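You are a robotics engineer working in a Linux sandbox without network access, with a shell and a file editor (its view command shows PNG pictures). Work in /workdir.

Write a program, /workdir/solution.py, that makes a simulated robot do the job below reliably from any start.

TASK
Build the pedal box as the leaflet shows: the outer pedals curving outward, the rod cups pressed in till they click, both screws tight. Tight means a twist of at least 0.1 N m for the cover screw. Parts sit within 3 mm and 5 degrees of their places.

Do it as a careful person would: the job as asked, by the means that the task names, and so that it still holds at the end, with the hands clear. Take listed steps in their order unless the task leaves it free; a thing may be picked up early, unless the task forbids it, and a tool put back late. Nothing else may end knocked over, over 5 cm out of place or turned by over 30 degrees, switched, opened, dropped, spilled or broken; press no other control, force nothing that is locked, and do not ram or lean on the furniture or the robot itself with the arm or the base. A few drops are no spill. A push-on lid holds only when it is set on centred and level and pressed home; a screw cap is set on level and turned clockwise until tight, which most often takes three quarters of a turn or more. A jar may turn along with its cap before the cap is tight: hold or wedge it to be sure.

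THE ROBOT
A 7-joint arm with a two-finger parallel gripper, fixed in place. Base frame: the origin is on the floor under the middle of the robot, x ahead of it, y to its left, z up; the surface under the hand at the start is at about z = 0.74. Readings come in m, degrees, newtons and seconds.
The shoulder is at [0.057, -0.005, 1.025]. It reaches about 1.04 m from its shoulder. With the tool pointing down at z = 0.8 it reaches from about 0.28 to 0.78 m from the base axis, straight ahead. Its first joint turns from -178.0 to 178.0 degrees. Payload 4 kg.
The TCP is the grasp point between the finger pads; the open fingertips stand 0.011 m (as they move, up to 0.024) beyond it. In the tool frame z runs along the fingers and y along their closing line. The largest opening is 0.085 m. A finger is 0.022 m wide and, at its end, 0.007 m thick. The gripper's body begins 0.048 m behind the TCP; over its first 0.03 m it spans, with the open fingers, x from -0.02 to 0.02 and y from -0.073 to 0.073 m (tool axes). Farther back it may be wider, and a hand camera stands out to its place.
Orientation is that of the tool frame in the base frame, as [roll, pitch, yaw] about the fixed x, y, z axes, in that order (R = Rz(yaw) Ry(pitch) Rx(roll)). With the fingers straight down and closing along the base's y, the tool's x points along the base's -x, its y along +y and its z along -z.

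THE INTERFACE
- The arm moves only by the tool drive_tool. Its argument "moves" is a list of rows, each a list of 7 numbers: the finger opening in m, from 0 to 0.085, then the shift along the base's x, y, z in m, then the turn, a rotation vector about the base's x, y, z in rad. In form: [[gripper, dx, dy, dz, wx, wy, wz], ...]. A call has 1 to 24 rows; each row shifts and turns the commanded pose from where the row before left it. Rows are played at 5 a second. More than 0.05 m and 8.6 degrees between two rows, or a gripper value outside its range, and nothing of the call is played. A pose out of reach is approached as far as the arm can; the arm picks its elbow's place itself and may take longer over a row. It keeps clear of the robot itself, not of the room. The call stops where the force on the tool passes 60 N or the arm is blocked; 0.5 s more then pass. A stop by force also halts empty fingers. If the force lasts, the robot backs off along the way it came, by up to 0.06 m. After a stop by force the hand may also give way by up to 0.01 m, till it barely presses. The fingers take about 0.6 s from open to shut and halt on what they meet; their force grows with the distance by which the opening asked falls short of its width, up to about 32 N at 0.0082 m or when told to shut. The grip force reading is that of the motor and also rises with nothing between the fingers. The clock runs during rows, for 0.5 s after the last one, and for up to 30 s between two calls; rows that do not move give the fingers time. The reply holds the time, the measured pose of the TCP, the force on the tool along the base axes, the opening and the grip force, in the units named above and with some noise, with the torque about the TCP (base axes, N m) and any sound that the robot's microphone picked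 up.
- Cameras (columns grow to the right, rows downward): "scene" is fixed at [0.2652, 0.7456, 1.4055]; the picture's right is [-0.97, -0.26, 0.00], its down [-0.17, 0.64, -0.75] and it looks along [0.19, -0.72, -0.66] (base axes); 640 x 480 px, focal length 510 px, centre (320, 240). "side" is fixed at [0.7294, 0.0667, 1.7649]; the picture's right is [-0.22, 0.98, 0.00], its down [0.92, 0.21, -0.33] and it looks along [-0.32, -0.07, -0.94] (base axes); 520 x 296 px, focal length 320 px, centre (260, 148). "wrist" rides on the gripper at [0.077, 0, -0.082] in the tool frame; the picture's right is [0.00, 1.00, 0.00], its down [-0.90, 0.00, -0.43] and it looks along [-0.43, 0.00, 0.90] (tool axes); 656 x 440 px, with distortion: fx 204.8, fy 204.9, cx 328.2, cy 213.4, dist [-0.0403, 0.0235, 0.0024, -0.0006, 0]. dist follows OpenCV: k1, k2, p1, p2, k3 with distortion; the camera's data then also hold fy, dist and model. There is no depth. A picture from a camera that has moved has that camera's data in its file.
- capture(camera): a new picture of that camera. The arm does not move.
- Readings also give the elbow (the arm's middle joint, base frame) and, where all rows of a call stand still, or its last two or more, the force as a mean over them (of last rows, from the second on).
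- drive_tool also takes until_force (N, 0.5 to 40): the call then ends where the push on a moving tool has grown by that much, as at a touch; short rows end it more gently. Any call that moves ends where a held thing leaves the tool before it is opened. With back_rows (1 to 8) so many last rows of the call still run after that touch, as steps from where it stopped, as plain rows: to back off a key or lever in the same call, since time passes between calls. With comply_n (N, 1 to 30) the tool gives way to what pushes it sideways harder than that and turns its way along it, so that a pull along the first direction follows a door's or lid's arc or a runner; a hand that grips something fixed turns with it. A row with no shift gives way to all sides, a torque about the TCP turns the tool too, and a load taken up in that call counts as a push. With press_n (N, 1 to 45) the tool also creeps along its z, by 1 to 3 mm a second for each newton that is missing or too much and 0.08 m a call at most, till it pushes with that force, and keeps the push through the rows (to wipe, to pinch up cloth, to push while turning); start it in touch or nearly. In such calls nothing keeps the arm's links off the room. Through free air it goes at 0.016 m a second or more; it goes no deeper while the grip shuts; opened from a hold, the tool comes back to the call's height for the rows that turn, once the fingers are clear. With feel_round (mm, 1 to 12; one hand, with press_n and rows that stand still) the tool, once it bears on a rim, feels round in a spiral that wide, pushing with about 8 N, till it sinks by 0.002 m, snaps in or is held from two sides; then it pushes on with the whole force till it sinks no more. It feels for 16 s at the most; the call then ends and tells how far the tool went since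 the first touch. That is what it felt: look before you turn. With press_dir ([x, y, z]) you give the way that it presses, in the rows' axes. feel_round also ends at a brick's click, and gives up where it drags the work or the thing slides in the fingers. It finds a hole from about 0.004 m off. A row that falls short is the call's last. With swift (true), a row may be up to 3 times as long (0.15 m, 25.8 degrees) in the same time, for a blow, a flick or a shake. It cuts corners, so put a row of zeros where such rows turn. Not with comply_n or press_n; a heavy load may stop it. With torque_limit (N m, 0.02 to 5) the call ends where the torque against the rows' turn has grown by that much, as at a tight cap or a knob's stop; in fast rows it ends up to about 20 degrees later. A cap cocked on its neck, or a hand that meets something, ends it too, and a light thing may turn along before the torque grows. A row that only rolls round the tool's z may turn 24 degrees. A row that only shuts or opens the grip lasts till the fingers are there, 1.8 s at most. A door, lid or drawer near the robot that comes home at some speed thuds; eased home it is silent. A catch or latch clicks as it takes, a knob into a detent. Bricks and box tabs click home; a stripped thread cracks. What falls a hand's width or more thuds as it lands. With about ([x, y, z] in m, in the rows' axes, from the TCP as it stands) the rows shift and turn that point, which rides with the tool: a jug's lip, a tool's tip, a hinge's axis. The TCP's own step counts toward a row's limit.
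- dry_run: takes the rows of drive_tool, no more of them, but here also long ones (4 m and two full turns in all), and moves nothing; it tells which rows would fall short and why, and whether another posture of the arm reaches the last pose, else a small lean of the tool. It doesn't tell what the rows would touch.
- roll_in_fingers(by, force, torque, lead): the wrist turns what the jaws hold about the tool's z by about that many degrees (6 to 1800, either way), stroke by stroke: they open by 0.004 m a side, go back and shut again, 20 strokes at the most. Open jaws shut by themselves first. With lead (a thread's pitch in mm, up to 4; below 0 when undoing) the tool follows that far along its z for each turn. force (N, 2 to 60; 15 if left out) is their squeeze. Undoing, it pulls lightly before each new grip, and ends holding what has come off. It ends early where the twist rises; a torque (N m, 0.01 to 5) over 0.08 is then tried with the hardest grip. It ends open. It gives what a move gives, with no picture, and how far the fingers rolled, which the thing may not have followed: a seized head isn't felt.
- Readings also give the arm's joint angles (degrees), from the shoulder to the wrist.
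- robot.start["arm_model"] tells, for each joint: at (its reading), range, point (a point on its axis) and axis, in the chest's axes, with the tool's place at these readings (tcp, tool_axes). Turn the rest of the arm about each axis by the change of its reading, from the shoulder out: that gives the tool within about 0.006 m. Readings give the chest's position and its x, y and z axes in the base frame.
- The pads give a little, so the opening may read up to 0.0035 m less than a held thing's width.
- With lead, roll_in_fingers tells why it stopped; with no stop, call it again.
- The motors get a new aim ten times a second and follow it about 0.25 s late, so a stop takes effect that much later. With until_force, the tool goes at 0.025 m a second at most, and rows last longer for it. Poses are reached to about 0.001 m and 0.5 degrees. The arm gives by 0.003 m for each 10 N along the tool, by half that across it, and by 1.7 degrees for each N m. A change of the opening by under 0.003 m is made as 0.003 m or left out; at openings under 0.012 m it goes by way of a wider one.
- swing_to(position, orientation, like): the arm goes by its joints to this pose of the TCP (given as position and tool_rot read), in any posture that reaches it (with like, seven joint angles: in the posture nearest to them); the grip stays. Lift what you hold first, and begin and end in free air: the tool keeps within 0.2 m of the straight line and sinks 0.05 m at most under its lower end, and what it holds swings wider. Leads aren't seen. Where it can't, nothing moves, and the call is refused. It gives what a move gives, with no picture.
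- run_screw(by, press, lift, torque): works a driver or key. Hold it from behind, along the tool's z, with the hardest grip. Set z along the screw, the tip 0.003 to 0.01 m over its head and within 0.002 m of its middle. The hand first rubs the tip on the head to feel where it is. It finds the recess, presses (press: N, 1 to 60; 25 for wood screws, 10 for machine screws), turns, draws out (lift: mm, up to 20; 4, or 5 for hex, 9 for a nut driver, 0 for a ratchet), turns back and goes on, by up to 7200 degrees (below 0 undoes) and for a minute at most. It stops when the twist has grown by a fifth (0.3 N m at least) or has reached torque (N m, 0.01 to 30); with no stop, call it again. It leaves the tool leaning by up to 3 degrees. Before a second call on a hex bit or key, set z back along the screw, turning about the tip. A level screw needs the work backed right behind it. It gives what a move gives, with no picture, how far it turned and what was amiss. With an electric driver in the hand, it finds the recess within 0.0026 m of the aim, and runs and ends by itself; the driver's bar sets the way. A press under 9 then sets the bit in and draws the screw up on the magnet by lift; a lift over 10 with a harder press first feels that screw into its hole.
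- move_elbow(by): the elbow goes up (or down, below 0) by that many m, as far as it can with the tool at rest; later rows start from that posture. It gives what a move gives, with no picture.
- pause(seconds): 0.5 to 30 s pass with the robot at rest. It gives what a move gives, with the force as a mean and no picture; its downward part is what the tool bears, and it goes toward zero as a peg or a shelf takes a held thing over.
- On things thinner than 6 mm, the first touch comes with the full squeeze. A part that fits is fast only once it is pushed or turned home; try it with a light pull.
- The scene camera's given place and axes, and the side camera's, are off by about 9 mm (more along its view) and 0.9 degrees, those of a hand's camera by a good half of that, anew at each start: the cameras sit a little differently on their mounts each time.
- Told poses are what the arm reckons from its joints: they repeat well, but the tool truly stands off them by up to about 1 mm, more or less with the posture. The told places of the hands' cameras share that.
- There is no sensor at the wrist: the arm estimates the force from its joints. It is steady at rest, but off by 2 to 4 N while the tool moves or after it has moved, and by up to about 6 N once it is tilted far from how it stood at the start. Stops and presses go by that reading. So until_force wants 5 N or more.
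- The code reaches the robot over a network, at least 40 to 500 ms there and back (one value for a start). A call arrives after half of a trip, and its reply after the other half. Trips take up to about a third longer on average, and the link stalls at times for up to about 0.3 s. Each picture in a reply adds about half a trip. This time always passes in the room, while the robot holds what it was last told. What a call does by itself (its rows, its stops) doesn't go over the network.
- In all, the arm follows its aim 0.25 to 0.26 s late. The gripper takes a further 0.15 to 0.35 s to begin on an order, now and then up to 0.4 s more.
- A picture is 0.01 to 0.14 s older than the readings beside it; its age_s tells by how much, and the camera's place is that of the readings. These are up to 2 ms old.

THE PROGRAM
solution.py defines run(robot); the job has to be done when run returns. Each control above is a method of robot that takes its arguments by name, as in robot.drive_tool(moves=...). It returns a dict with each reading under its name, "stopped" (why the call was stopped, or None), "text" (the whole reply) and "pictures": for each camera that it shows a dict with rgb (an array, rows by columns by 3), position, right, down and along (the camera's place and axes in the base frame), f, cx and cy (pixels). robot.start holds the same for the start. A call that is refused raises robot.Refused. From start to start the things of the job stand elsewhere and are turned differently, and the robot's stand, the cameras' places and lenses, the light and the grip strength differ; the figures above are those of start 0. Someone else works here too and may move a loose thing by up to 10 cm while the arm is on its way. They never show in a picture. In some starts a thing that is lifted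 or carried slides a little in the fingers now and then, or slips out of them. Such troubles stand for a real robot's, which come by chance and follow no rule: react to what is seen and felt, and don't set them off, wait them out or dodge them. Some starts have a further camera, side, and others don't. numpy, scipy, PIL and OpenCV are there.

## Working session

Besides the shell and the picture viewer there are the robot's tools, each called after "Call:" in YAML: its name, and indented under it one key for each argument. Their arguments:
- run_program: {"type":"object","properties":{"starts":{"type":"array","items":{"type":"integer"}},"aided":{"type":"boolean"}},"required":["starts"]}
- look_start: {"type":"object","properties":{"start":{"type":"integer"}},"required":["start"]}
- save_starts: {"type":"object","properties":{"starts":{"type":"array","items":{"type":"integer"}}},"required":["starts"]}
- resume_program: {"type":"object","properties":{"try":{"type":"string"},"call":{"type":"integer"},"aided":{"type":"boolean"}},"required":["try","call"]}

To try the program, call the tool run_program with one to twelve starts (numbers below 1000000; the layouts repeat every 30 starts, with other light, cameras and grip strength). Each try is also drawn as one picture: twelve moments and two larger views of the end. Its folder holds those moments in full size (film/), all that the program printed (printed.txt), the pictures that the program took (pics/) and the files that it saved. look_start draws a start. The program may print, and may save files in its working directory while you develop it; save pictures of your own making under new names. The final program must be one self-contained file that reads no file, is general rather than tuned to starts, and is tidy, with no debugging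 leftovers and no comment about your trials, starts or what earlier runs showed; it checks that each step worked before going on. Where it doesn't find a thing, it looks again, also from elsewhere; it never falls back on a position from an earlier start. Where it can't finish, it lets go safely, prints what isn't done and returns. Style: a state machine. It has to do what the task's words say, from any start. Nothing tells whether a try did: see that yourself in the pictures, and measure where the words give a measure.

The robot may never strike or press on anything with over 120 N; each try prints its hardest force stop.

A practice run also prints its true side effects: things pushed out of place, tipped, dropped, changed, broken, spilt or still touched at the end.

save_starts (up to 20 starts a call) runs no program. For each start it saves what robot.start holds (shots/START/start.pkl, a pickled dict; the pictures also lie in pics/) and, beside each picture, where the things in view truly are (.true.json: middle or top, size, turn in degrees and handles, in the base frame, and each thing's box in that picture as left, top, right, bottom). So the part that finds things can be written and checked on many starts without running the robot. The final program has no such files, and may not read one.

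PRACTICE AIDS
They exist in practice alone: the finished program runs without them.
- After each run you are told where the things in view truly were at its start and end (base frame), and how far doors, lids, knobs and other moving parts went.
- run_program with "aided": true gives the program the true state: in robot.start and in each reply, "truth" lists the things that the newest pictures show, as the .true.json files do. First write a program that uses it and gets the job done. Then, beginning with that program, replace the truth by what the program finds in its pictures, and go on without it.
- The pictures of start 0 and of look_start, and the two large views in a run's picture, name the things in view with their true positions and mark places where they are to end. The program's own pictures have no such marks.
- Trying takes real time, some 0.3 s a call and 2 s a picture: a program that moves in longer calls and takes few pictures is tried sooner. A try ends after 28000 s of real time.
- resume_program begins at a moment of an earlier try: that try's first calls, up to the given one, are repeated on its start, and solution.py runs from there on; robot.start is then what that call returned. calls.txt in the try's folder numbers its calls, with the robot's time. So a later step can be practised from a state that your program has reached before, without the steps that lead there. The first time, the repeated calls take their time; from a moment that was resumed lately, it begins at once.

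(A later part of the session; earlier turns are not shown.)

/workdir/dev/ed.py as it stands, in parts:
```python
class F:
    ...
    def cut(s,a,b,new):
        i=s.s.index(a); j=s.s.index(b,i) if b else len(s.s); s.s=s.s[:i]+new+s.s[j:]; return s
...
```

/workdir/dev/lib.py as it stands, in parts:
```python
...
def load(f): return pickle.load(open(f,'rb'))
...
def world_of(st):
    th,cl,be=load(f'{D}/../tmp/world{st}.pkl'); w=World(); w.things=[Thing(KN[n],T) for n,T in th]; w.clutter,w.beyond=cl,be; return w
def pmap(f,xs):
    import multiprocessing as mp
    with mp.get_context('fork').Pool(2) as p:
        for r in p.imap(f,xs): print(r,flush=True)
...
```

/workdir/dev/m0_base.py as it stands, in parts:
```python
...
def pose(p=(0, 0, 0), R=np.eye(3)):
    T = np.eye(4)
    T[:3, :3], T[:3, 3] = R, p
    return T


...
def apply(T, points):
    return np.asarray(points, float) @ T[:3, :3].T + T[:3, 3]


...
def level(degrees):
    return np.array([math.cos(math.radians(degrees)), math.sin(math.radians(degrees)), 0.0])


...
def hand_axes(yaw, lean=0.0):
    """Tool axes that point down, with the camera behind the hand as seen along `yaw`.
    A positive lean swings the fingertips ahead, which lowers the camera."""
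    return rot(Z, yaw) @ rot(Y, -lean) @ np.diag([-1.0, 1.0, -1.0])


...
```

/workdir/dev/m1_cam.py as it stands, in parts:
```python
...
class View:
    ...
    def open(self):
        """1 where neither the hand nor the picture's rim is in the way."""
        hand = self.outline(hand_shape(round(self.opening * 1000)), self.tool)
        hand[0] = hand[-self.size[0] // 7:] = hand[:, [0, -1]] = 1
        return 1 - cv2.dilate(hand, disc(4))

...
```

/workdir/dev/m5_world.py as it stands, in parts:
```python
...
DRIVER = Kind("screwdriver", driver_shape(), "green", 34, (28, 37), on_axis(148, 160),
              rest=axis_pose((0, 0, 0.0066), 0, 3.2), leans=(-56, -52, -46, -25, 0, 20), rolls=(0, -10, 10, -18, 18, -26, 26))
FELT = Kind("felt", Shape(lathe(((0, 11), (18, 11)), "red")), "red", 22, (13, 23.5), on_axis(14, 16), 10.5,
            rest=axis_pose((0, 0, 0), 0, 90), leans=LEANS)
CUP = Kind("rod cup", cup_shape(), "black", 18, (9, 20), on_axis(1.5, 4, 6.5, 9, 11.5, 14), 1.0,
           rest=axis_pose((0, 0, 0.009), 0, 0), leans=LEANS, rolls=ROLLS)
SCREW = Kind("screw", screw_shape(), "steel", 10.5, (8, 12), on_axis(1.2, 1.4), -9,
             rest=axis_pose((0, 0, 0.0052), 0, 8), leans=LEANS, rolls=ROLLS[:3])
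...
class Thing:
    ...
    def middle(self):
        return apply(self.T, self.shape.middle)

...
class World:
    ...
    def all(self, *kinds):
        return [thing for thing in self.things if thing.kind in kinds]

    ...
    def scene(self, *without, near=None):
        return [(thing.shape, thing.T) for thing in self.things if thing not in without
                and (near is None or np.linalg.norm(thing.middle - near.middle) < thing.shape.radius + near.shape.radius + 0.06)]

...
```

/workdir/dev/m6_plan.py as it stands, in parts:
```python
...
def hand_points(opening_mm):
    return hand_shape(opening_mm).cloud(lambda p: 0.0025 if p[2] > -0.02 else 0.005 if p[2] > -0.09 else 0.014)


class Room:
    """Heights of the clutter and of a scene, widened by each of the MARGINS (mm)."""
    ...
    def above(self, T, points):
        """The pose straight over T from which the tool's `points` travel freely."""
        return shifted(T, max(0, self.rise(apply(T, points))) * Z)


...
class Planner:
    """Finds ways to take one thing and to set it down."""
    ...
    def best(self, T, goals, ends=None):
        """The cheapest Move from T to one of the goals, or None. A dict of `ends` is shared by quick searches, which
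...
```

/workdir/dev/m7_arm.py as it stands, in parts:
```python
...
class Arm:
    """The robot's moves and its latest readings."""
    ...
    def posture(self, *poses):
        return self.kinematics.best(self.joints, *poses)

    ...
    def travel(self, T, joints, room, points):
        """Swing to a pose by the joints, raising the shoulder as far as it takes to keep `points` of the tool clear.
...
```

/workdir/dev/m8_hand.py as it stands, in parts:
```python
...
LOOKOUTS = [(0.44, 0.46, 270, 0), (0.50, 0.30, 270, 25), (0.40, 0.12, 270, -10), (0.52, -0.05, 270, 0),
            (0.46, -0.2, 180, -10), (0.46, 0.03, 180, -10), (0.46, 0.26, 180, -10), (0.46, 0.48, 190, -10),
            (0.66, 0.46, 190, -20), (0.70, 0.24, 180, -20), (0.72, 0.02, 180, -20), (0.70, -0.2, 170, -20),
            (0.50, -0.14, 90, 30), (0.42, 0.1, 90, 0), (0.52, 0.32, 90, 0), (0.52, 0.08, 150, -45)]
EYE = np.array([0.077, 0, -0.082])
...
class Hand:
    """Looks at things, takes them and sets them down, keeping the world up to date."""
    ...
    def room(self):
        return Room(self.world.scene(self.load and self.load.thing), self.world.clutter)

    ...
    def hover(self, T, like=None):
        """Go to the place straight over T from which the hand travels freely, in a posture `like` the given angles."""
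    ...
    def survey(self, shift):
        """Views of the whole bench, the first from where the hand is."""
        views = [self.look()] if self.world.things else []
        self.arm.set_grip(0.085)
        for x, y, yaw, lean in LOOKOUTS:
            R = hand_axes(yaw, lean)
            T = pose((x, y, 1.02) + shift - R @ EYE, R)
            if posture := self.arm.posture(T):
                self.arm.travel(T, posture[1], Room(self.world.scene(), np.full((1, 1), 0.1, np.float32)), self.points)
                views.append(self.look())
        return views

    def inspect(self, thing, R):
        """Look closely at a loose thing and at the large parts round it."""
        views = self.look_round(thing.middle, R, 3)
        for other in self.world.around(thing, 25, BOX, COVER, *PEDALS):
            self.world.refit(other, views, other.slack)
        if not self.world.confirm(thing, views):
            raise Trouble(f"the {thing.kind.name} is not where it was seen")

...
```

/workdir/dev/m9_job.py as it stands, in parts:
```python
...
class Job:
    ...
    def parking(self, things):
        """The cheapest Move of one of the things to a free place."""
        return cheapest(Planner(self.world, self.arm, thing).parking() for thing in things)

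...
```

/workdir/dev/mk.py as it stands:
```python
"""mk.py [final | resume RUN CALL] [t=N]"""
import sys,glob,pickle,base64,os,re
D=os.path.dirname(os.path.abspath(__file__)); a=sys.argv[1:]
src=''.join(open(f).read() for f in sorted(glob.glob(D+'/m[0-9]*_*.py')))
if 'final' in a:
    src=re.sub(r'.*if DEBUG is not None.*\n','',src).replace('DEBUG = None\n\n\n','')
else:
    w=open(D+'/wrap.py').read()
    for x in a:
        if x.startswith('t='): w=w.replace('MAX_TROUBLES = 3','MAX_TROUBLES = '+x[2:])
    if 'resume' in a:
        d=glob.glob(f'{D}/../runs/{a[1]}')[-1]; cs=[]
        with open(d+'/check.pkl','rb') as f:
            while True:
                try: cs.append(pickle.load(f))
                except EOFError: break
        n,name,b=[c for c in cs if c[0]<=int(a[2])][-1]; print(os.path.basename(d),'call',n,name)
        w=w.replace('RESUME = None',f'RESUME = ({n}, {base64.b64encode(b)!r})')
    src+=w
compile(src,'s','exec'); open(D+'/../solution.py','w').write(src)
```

```bash
cd /workdir; awk '$2>105 && $2<350' runs/033_start120/calls.txt | awk '{printf "%s:%s:%s ", $1,$2,substr($4,1,2)}'; echo; ls runs/033_start120/pics | head -70 | tr '\n' ' '; cat runs/033_start120/pics/$(ls runs/033_start120/pics | grep json | sed -n 20p); cat dev/mont.py; sed -n 80,200p dev/wrap.py
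```

```text
56:110.8:sw 57:113.4:sw 58:115.9:sw 59:117.0:pa 60:117.2:ca 61:119.3:sw 62:120.4:pa 63:120.5:ca 64:122.7:sw 65:123.8:pa 66:123.9:ca 67:127.7:dr 68:128.8:sw 69:132.0:sw 70:135.2:sw 71:138.4:sw 72:141.7:sw 73:144.8:sw 74:148.0:sw 75:149.2:sw 76:152.4:dr 77:153.2:dr 78:154.0:dr 79:155.4:dr 80:157.6:dr 81:158.8:pa 82:158.9:ca 83:161.3:sw 84:164.3:sw 85:165.4:pa 86:165.5:ca 87:167.4:sw 88:168.6:pa 89:168.7:ca 90:170.9:sw 91:172.0:pa 92:172.1:ca 93:175.2:dr 94:176.0:dr 95:176.8:dr 96:178.9:dr 97:180.4:dr 98:182.1:dr 99:183.9:sw 100:185.1:pa 101:185.2:ca 102:186.9:sw 103:188.0:pa 104:188.2:ca 105:192.9:sw 106:194.0:pa 107:194.1:ca 108:195.5:sw 109:196.6:pa 110:196.7:ca 111:197.8:sw 112:200.8:sw 113:201.8:sw 114:202.9:pa 115:203.0:ca 116:205.9:dr 117:207.0:sw 118:209.4:sw 119:210.3:sw 120:213.6:dr 121:214.4:dr 122:215.2:dr 123:216.6:dr 124:218.7:dr 125:219.8:pa 126:219.9:ca 127:222.0:sw 128:223.1:pa 129:223.2:ca 130:224.7:sw 131:225.8:pa 132:225.9:ca 133:227.6:sw 134:228.7:pa 135:228.8:ca 136:231.9:dr 137:232.7:dr 138:233.5:dr 139:235.4:dr 140:236.8:dr 141:238.5:dr 142:239.9:sw 143:241.0:pa 144:241.1:ca 145:242.7:sw 146:243.8:pa 147:243.9:ca 148:249.3:sw 149:252.3:sw 150:255.3:sw 151:258.3:sw 152:261.3:sw 153:262.4:pa 154:262.5:ca 155:264.0:sw 156:265.8:sw 157:266.9:sw 158:268.0:pa 159:268.1:ca 160:269.9:sw 161:272.3:sw 162:273.8:sw 163:274.9:pa 164:275.0:ca 165:277.2:dr 166:278.4:sw 167:281.2:sw 168:282.3:sw 169:287.8:dr 170:288.6:dr 171:289.4:dr 172:290.3:dr 173:291.9:dr 174:293.6:dr 175:296.2:dr 176:297.3:pa 177:297.4:ca 178:299.1:dr 179:302.3:sw 180:305.4:sw 181:308.6:sw 182:309.7:pa 183:309.8:ca 184:312.4:sw 185:313.6:pa 186:313.7:ca 187:317.0:sw 188:318.1:pa 189:318.2:ca 190:320.3:sw 191:321.4:pa 192:321.5:ca 193:324.9:sw 194:326.1:pa 195:326.2:ca 196:328.8:sw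 197:331.9:sw 198:333.0:pa 199:333.1:ca 200:336.1:sw 201:337.2:pa 202:337.3:ca 203:339.7:sw 204:340.8:pa 205:340.9:ca 206:343.5:sw 207:344.6:pa 208:344.7:ca 209:347.4:sw 210:348.6:pa 211:348.7:ca 
000_scene.json 000_scene.png 000_side.json 000_side.png 000_wrist.json 000_wrist.png 006_wrist.json 006_wrist.png 009_wrist.json 009_wrist.png 013_wrist.json 013_wrist.png 016_wrist.json 016_wrist.png 021_wrist.json 021_wrist.png 026_wrist.json 026_wrist.png 030_wrist.json 030_wrist.png 033_wrist.json 033_wrist.png 037_wrist.json 037_wrist.png 040_wrist.json 040_wrist.png 044_wrist.json 044_wrist.png 047_wrist.json 047_wrist.png 052_wrist.json 052_wrist.png 057_wrist.json 057_wrist.png 061_wrist.json 061_wrist.png 066_wrist.json 066_wrist.png 073_wrist.json 073_wrist.png 076_wrist.json 076_wrist.png 080_wrist.json 080_wrist.png 1002_wrist.json 1002_wrist.png 1005_wrist.json 1005_wrist.png 1008_wrist.json 1008_wrist.png 100_wrist.json 100_wrist.png 1012_wrist.json 1012_wrist.png 1016_wrist.json 1016_wrist.png 1020_wrist.json 1020_wrist.png 1024_wrist.json 1024_wrist.png 1027_wrist.json 1027_wrist.png 1034_wrist.json 1034_wrist.png 1037_wrist.json 1037_wrist.png 1040_wrist.json 1040_wrist.png 1043_wrist.json 1043_wrist.png {"position": [0.6196, 0.1001, 0.9191], "right": [-0.498, 0.8672, -0.0012], "down": [0.7831, 0.4502, 0.4291], "along": [0.3727, 0.2128, -0.9032], "f": 204.8, "cx": 328.2, "cy": 213.4, "fy": 204.9, "dist": [-0.0403, 0.0235, 0.0024, -0.0006, 0], "model": "radial", "age_s": 0.044}import sys,pickle,cv2,numpy as np,os
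# mont.py out scale cols files...
out,sc,cols=sys.argv[1],float(sys.argv[2]),int(sys.argv[3])
ims=[]
for f in sys.argv[4:]:
    crop=None
    if '@' in f: f,c=f.split('@'); crop=list(map(int,c.split(',')))
    if f.endswith('.pkl'):
        d=pickle.load(open(f,'rb')); im=list(d['pictures'].values())[0]['rgb'][:,:,::-1]
    else: im=cv2.imread(f)
    if crop: im=im[crop[1]:crop[3],crop[0]:crop[2]]
    im=cv2.resize(im,None,fx=sc,fy=sc,interpolation=cv2.INTER_CUBIC if sc>1 else cv2.INTER_AREA)
    cv2.putText(im,os.path.basename(f)[:-4],(5,18),0,.6,(0,0,255),2)
    ims.append(im)
h=max(i.shape[0] for i in ims); w=max(i.shape[1] for i in ims)
ims=[cv2.copyMakeBorder(i,0,h-i.shape[0],0,w-i.shape[1],0) for i in ims]
while len(ims)%cols: ims.append(ims[0]*0)
cv2.imwrite(out,np.vstack([np.hstack(ims[i:i+cols]) for i in range(0,len(ims),cols)]))
    N = lambda *a, **k: None
    old_fit, last = fit, [None]
    def fit(*a, **k):
        r = old_fit(*a, **k); last[0] = r[1] and round(r[1], 2); return r
    for n in ('survey', 'recover', 'next_step', 'give_up'): after(Job, n, N, lambda s, n=n: (checkpoint(s, n), n != 'next_step' and say('== ' + n)))
    after(World, 'take_stock', lambda s, r, b, *a: say(f'stock missing {s.missing()} cpu {time.process_time():.0f}'))
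    after(World, 'confirm', lambda s, r, b, th, v: say(f'  confirm {r} moved{mm(th.middle - b)} up{th.T[2,2]:.2f} {err(th)}'), lambda s, th, v: th.middle)
    after(Hand, 'find_box', lambda s, r, b, *a: say(f'  box {last[0]} moved{mm(s.world.one(BOX).middle - b)[:2]} {err(s.world.one(BOX))}'), lambda s, *a: s.world.one(BOX).middle)
    after(Hand, 'take', lambda s, r, b, m: say(f'  took {yl(s.load.grasp)} w{s.arm.opening*1000:.1f} c{s.load.taking:.0f}' if r else '  replan'),
          lambda s, m: say(f'TAKE {m.thing.kind.name} at {m.thing.middle.round(3).tolist()} {yl(m.grasp)} c{m.taking:.0f}/{m.cost-m.taking:.0f}'))
    after(Hand, 'study_load', lambda s, r, b, *a: say(f'  load {last[0]} d{mm(apply(s.load.hold, s.load.thing.shape.middle) - apply(b, s.load.thing.shape.middle))} '
          f'r{np.degrees(turn_between(b, s.load.hold)).round(1).tolist()} {err(s.load.thing)}'), lambda s, *a: s.load.hold)
    after(Hand, 'lower', lambda s, r, b, *a: say(f'  lower {r*1000:.1f} {yl(s.arm.T)} F{s.arm.reply["ft_force"]}'))
    after(Hand, 'put_down', N, lambda s, g: say(f' down at {g[:3,3].round(3).tolist()}'))
    after(Hand, 'check_seat', lambda s, r, b, th, *a: say(f'  sits {last[0]} d{mm(th.own[:3,3] - b[:3,3])} {err(th)}'), lambda s, th, *a: th.own)
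    after(Hand, 'place_tip', lambda s, r, b, *a: say(f'  tip d{mm(s.arm.T[:3,:3] @ (s.load.hold[:3,3] - b[:3,3]))}'), lambda s, *a: s.load.hold)
    after(World, 'refit', lambda s, r, b, th, v, sl=0, *a, **k: sl is CENTRED and say(f'  head {last[0]} d{mm(th.middle - b)} {err(th)}'), lambda s, th, *a, **k: th.middle)
    after(World, 'toppled', lambda s, r, b, *a: r and say('  toppled'))
    after(Arm, 'roll', lambda s, r, b, *a: say(f'  roll {s.reply.get("fingers rolled")} z{s.T[2,3]:.4f} F{s.reply["ft_force"]}'))
    after(Arm, 'twist', lambda s, r, b, *a: say(f'  twist {r[1]} {r[0]:.0f} dz{(s.T[2,3]-b[2,3])*1000:.1f} M{s.reply["torque"][2]} F{s.reply["ft_force"]}'), lambda s, *a: s.T)
    yaws = lambda: [t['yaw'] for t in P.truth or () if t['name'] == 'cover screw']
    after(Hand, 'tighten', lambda s, r, b, th: (s.look(), say(f'  TIGHT {b} -> {yaws()}')), lambda s, th: yaws())
    old_recover, count = Job.recover, [0]
    def recover(s):
        count[0] += 1
        return s.give_up if count[0] >= MAX_TROUBLES else old_recover(s)
    Job.recover = recover
    old_init = Trouble.__init__
    Trouble.__init__ = lambda s, m: (old_init(s, m), say('TROUBLE ' + m)) and None


Thing.perch = 0
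World.grasps = []
Camera.tuned = True
RESUME = None
MAX_TROUBLES = 3


def run(robot):
    global P
    P = Proxy(robot, RESUME[0] if RESUME else 0); instrument()
    try:
        if not RESUME: return Job(P).run()
        import io
        job, name = Up(io.BytesIO(zlib.decompress(base64.b64decode(RESUME[1])))).load()
        job.world.__dict__.setdefault('grasps', [])
        job.survey, first = (lambda: (job.__dict__.pop('survey'), getattr(job, name))[1]), None
        job.run()
    except Exception:
        traceback.print_exc(file=sys.stdout); say(traceback.format_exc())
    finally:
        say(f'END cpu {time.process_time():.0f}')
```

```bash
cd /workdir/runs/033_start120/pics; for f in $(ls *_wrist.json | sort -n | awk -F_ '$1+0>100 && $1+0<345'); do echo -n "${f%%_*} $(python -c "import json;d=json.load(open('$f'));print(d['position'],d['along'])"); "; done; cd /workdir; python dev/mont.py tmp/a.png 0.6 4 $(ls runs/033_start120/pics/*_wrist.png | awk -F/ '{split($4,a,"_"); if (a[1]+0>235 && a[1]+0<325) print}') runs/033_start120/film/03_222s.png runs/033_start120/film/04_343s.png && echo ok
```

```text
104 [0.3475, -0.0984, 0.9327] [0.0744, -0.4186, -0.9052]; 108 [0.4046, 0.0078, 0.9363] [0.0745, -0.419, -0.905]; 111 [0.3314, 0.0024, 0.9311] [0.0728, -0.4153, -0.9068]; 121 [0.3482, -0.097, 0.9273] [0.0728, -0.4169, -0.9061]; 125 [0.4009, 0.0012, 0.9323] [0.0726, -0.417, -0.906]; 128 [0.4706, -0.2759, 0.9433] [-0.1343, -0.2307, -0.9637]; 131 [0.3873, -0.2834, 0.9354] [-0.1347, -0.23, -0.9638]; 137 [0.4957, -0.4208, 0.9963] [-0.1326, -0.2328, -0.9634]; 149 [0.4501, -0.2452, 0.9437] [-0.003, -0.2652, -0.9642]; 153 [0.416, -0.0737, 0.9479] [0.043, -0.2638, -0.9636]; 156 [0.4803, -0.0128, 0.9465] [0.0433, -0.2642, -0.9635]; 159 [0.4034, -0.0012, 0.9443] [0.0411, -0.2555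, -0.966]; 169 [0.4164, -0.0738, 0.9427] [0.0429, -0.256, -0.9658]; 172 [0.4753, -0.0174, 0.9415] [0.0429, -0.256, -0.9657]; 181 [0.6645, -0.1839, 0.9582] [0.3582, 0.6151, -0.7024]; 186 [0.6919, -0.294, 0.8959] [0.3595, 0.6196, -0.6977]; 191 [0.633, -0.1497, 0.9001] [0.3587, 0.6188, -0.699]; 206 [0.7052, -0.271, 0.9373] [0.3592, 0.6206, -0.697]; 213 [0.422, 0.4768, 1.0189] [0.0008, -0.4274, -0.9041]; 216 [0.4822, 0.317, 1.0193] [-0.0041, -0.7688, -0.6396]; 219 [0.3819, 0.1386, 1.018] [-0.0013, -0.2708, -0.9627]; 222 [0.5012, -0.0324, 1.0193] [0.0021, -0.4285, -0.9036]; 226 [0.4415, -0.1818, 1.0184] [-0.2665, 0.0012, -0.9638]; 230 [0.4418, 0.0469, 1.0189] [-0.2682, 0.0033, -0.9633]; 233 [0.4419, 0.2768, 1.0188] [-0.2666, 0.0013, -0.9638]; 236 [0.4421, 0.497, 1.0191] [-0.2668, -0.0436, -0.9627]; 240 [0.6424, 0.477, 1.0193] [-0.096, -0.0159, -0.9952]; 243 [0.6825, 0.2573, 1.0187] [-0.0993, 0.0001, -0.995]; 246 [0.7023, 0.0369, 1.0185] [-0.1008, 0.0044, -0.9949]; 249 [0.6815, -0.1832, 1.0191] [-0.0923, 0.0184, -0.9956]; 254 [0.4822, -0.1222, 1.019] [0.0008, 0.8238, -0.5669]; 258 [0.4016, 0.1175, 1.0189] [0.0021, 0.4296, -0.9031]; 261 [0.5014, 0.3375, 1.0191] [0.003, 0.4295, -0.9031]; 265 [0.5025, 0.0966, 1.0189] [0.2872, -0.1642, -0.9437]; 270 [0.6955, -0.204, 0.9025] [0.5591, 0.1457, -0.8163]; 273 [0.6012, -0.1643, 0.8954] [0.56, 0.1525, -0.8144]; 276 [0.6807, -0.1485, 0.9072] [0.5606, 0.152, -0.814]; 286 [0.6227, -0.2231, 0.9178] [0.5618, 0.1514, -0.8133]; 290 [0.4846, -0.0663, 0.918] [-0.0978, 0.572, -0.8144]; 293 [0.5, -0.1588, 0.9186] [-0.0921, 0.574, -0.8136]; 296 [0.4965, -0.1388, 0.9179] [-0.0949, 0.5737, -0.8136]; 306 [0.4842, -0.0639, 0.9125] [-0.0995, 0.5665, -0.818]; 309 [0.4331, -0.1121, 0.9101] [-0.0993, 0.5667, -0.8179]; 313 [0.4514, -0.1945, 0.9204] [-0.4299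, 0.0243, -0.9025]; 316 [0.4101, -0.2512, 0.9254] [-0.4301, 0.0246, -0.9025]; 319 [0.4163, -0.1346, 0.9252] [-0.43, 0.0248, -0.9025]; 329 [0.5068, -0.1979, 0.9504] [-0.4315, 0.025, -0.9018]; 332 [0.5147, -0.2504, 0.9501] [-0.4215, -0.0753, -0.9037]; 343 [0.4015, 0.2609, 0.9302] [-0.4261, 0.0014, -0.9047]; ok
```

```bash
cd /workdir; p=runs/033_start120/pics; python dev/mont.py tmp/a.png 0.58 4 $p/073_wrist.png $p/076_wrist.png $p/080_wrist.png $p/100_wrist.png $p/181_wrist.png $p/186_wrist.png $p/191_wrist.png $p/206_wrist.png $p/213_wrist.png $p/216_wrist.png runs/033_start120/film/02_142s.png runs/033_start120/film/03_222s.png && echo ok; cat $p/073_wrist.json; echo; cat $p/100_wrist.json
```

```text
ok
{"position": [0.6196, 0.1001, 0.9191], "right": [-0.498, 0.8672, -0.0012], "down": [0.7831, 0.4502, 0.4291], "along": [0.3727, 0.2128, -0.9032], "f": 204.8, "cx": 328.2, "cy": 213.4, "fy": 204.9, "dist": [-0.0403, 0.0235, 0.0024, -0.0006, 0], "model": "radial", "age_s": 0.044}
{"position": [0.6096, 0.1745, 0.932], "right": [0.4997, 0.8661, 0.0049], "down": [0.7821, -0.4536, 0.4272], "along": [0.3722, -0.2096, -0.9041], "f": 204.8, "cx": 328.2, "cy": 213.4, "fy": 204.9, "dist": [-0.0403, 0.0235, 0.0024, -0.0006, 0], "model": "radial", "age_s": 0.023}
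```

View /workdir/tmp/a.png

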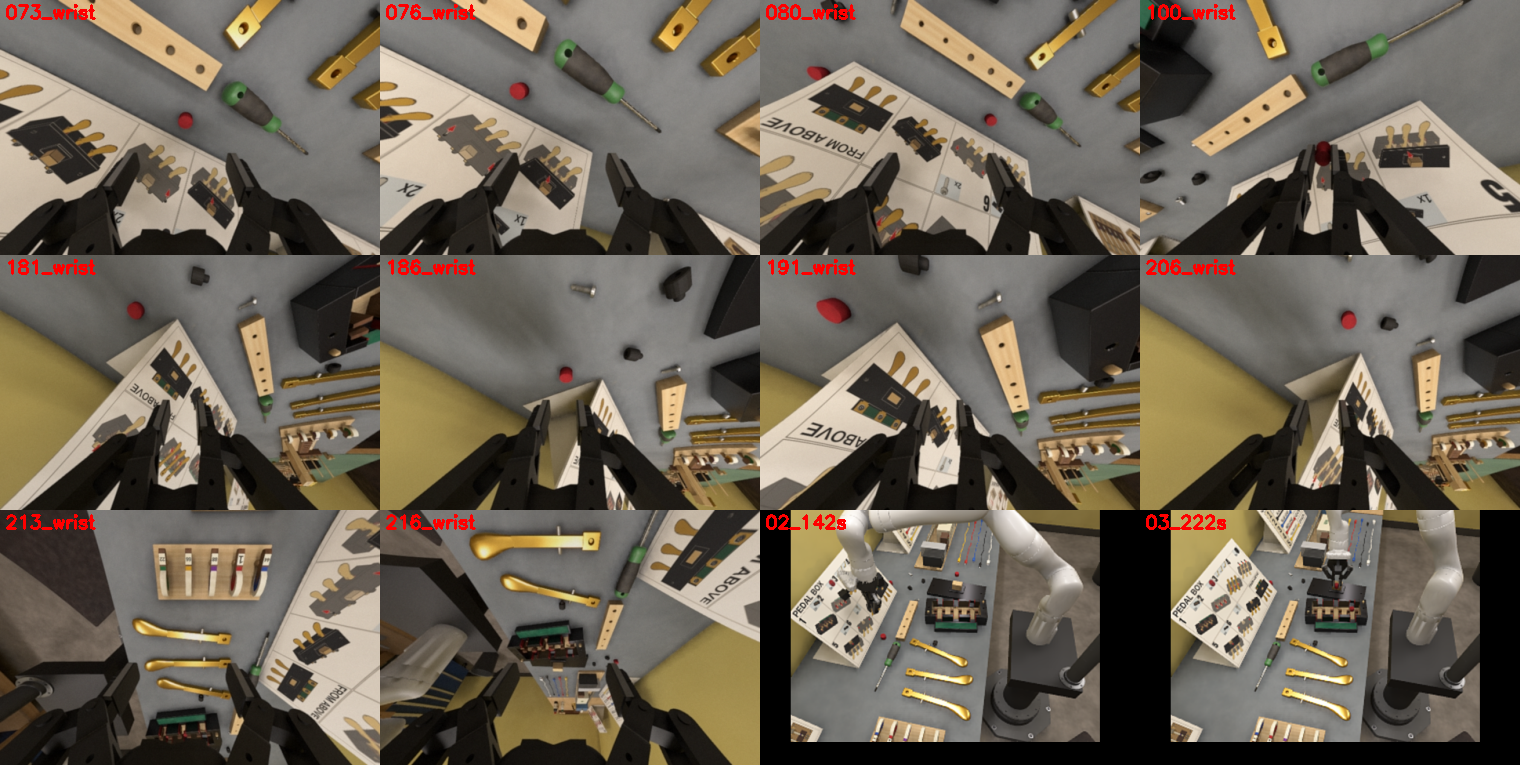

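```bash
cd /workdir/dev; cat sim.py; ls ../tmp/world*.pkl | wc -l; cat t.py | head -40; cat ed.py
```

```text
from lib import *
def yl(T): return f'{round(heading(T[:3,1])-90)%360},{round(math.degrees(math.asin(-T[2,0])))}'+(f',r{round(math.degrees(math.asin(T[2,1])))}' if abs(T[2,1])>.03 else '')
class R: start=load('../shots/0/start.pkl')
class S(Job):
    def park(s,m):
        if not m: raise Trouble('stuck '+str(''))
        s.out.append(f'{"PS"[int(m.grip.price>8.6)]}{m.thing.kind.name[:4]}:{m.taking:.0f}'+(f'({yl(m.grasp)})' if m.taking>7 else '')); m.thing.T=m.goal; s.world.homes.setdefault(m.thing.kind,m.grip.held)
        if len(s.out)>24: raise Trouble('loop')
        return s.next_step
    def build_in(s,m,base,seat):
        s.out.append(f'{m.thing.kind.name[:4]}:{m.taking:.0f}/{m.cost-m.taking:.0f}'+(f'({yl(m.grasp)})' if m.taking>7 else '')); m.thing.build_in(base,seat,pose((base.T@seat)[:3,3],m.goal[:3,:3]))
    def finish(s): pass
    def run_down(s):
        for t in s.world.all(SCREW): t.run_down=bool(t.base)
        return s.next_step
class H:
    load=None
    def __init__(s,j): s.j=j
    def take(s,m):
        s.load=m; s.j.world.homes.setdefault(DRIVER,m.grip.held); s.j.out.append(f'drv:{m.taking:.0f}/{m.cost-m.taking:.0f}({yl(m.grasp)})')
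    def tighten(s,t):
        a,p=Planner(s.j.world,s.j.arm,s.load.thing).strokes(t.T[:3,3],s.load.hold); s.j.out.append(f'{a[0][2]}+{a[1][2]}:{p:.0f}'); t.tight=True
    def put_back(s): s.load=None
def one(st):
    j=S(R); j.world=world_of(st); j.out=[]; j.hand=H(j); t0=time.time(); state=j.next_step
    if os.environ.get('DRV'):
        w=j.world; b=w.one(BOX); c=w.one(COVER); c.build_in(b,COVER_SEAT,b.T@COVER_SEAT)
        for k,se in zip(PEDALS,PEDAL_SEATS): w.one(k).build_in(b,se,b.T@se)
        for t,se in zip(w.all(FELT),FELT_SEATS): t.build_in(b,se,b.T@se)
        for t,k in zip(w.all(CUP),PEDALS): t.build_in(w.one(k),CUP_SEAT,w.one(k).T@CUP_SEAT)
        for t,se in zip(w.all(SCREW),SCREW_SEATS): t.build_in(c,se,c.T@se)
    try:
        while state: state=state()
    except Trouble as e: j.out.append(f'TROUBLE {state.__name__} {e}')
    pickle.dump(([(t.kind.name,t.T) for t in j.world.things],j.world.clutter,j.world.beyond),open(f'../tmp/worldend{st}.pkl','wb'))
    cv2.imwrite(f'../tmp/sim{st}.png',hmap(j.world,st))
    return f'{st} {time.time()-t0:.0f}s '+' '.join(j.out)
if __name__=='__main__': pmap(one,[int(a) for a in sys.argv[1:]] or range(30))
60
from lib import *
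import lib
def one(st):
    mode=sys.argv[1]; lib.DEBUG=[]
    s,cam,V,truth=survey(st,cal=mode!='cal'); w=world_of(st) if mode=='small' else World(); t0=time.time()
    w.take_stock(V)
    pickle.dump((cam.correction,cam.hue),open(f'../tmp/cal{st}.pkl','wb'))
    pickle.dump(([(t.kind.name,t.T) for t in w.things],w.clutter,w.beyond),open(f'../tmp/world{st}.pkl','wb'))
    o=''
    for k in (FELT,CUP,SCREW):
        ts=[t['centre'] for t in truth if KD.get(t['name']) is k]; c=[(sc,[np.linalg.norm(m-t) for t in ts]) for n,sc,m in lib.DEBUG if n==k.name]
        o+=f" {min(max([sc for sc,d in c if d[i]<.008]+[0]) for i in range(len(ts))):.2f}/{max([sc for sc,d in c if min(d)>.014]+[0]):.2f}"
    c=compare(w,truth)
    return f'{st} {time.time()-t0:.0f}s{o} {c if c[0] or c[1] else ""}'
sts=[int(a) for a in sys.argv[2:]] or range(30)
pmap(one,sts)
for k in range(2): sheet([cv2.resize(hmap(world_of(st),st),None,fx=.95,fy=.95) for st in range(15*k,15*k+15)],1620,'ab'[k])
class F:
    def __init__(s,f): s.f=f; s.s=open(f).read()
    def r(s,a,b):
        assert s.s.count(a)==1,(s.f,s.s.count(a),a); s.s=s.s.replace(a,b); return s
    def cut(s,a,b,new):
        i=s.s.index(a); j=s.s.index(b,i) if b else len(s.s); s.s=s.s[:i]+new+s.s[j:]; return s
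    def w(s): open(s.f,'w').write(s.s)
```

```bash
cd /workdir/dev; cat > /tmp/e.py <<'EOF'
from ed import F
F('m8_hand.py').cut('        self.arm.set_grip(0.085)\n        for x, y, yaw, lean in LOOKOUTS:','    def inspect(', '''        room, points = Room(self.world.scene(), np.maximum(self.world.clutter, 0.1)), hand_points(85)
        self.arm.move(room.above(self.arm.T, points))
        self.arm.set_grip(0.085)
        for x, y, yaw, lean in LOOKOUTS:
            R = hand_axes(yaw, lean)
            T = room.above(pose((x, y, 1.02) + shift - R @ EYE, R), points)
            if posture := self.arm.posture(T):
                self.arm.travel(T, posture[1], room, points)
                views.append(self.look())
        return views

''').w()
EOF
PYTHONPATH=. python /tmp/e.py
cat > tsv.py <<'EOF'
from lib import *
class FA(Arm):
    def __init__(s):
        class R: start=load('../shots/0/start.pkl')
        Arm.__init__(s,R); s.n=0; s.log=[]
    def swing(s,T,q): s.T,s.joints=T,q; s.n+=1
    def move(s,T,step=0,**k):
        p=s.kinematics.best(s.joints,T,pull=1/10)
        if not p: return False
        s.T,s.joints=T,p[1]; return True
    def set_grip(s,o): s.opening=o
    def look(s): s.log.append(round(apply(s.T,EYE)[2]*100-102))
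def one(st):
    w=world_of(st); out=[]; far=sorted(w.all(FELT,CUP,SCREW,DRIVER),key=lambda t:-t.middle[0])[:4]
    for k,t in enumerate(far):
        a=FA(); h=Hand(a,w); m=Planner(w,a,t).parking()
        if not m: continue
        a.opening=m.opening; h.hover(m.grasp); a.n=0
        try:
            h.survey(.025*level(137*(k+1))); out.append(f'{len(a.log)-1}/{a.n}/{max(a.log[1:])}')
        except Trouble as e: out.append(f'TROUBLE {len(a.log)} {e}')
    return f'{st} '+' '.join(out)
pmap(one,range(30))
EOF
time python tsv.py
```

```text
0 16/23/0 16/23/0 16/24/0 16/23/0
1 16/21/0 16/24/0 16/22/0 16/22/0
2 16/20/0 16/22/0 16/23/0 16/22/0
3 16/21/0 16/23/0 16/22/0 16/22/0
4 16/22/0 16/22/0 16/22/0 16/22/0
5 16/21/0 16/24/0 16/24/0 16/23/0
6 16/21/0 16/22/0 16/22/0 16/22/0
7 16/20/0 16/23/0 16/22/0 16/23/0
8 16/23/0 16/23/0 16/23/0 16/22/0
9 16/21/0 16/23/0 16/23/0 16/22/0
10 16/21/0 16/22/0 16/23/0 16/22/0
11 16/21/0 16/22/0 16/23/0 16/22/0
12 16/20/0 16/23/0 16/23/0 16/22/0
13 16/24/0 16/25/0 16/24/0 16/22/0
14 16/22/0 16/23/0 16/22/0 16/22/0
15 16/20/0 16/25/0 16/23/0 16/21/0
16 16/21/0 16/22/0 16/22/0 16/22/0
17 16/21/0 16/24/0 16/22/0 16/22/0
18 16/23/0 16/22/0 16/25/0 16/23/0
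19 16/21/0 16/22/0 16/22/0 16/21/0
20 16/23/0 16/22/0 16/24/0 16/22/0
21 16/23/0 16/22/0 16/23/0 16/22/0
22 16/23/0 16/26/0 16/23/0 16/22/0
23 16/23/0 16/22/0 16/23/0 16/21/0
24 16/23/0 16/25/0 16/25/0 16/23/0
25 16/21/0 16/23/0 16/22/0 16/24/0
26 16/23/0 16/22/0 16/22/0 16/22/0
27 16/23/0 16/23/0 16/23/0 16/23/0
28 16/21/0 16/23/0 16/23/0 16/22/0
29 16/22/0 16/24/0 16/22/0 16/22/0
real	1m34.117s
user	3m0.881s
sys	0m3.086s
```

```bash
cd /workdir/dev; python mk.py t=14
```

```text
(no output)
```

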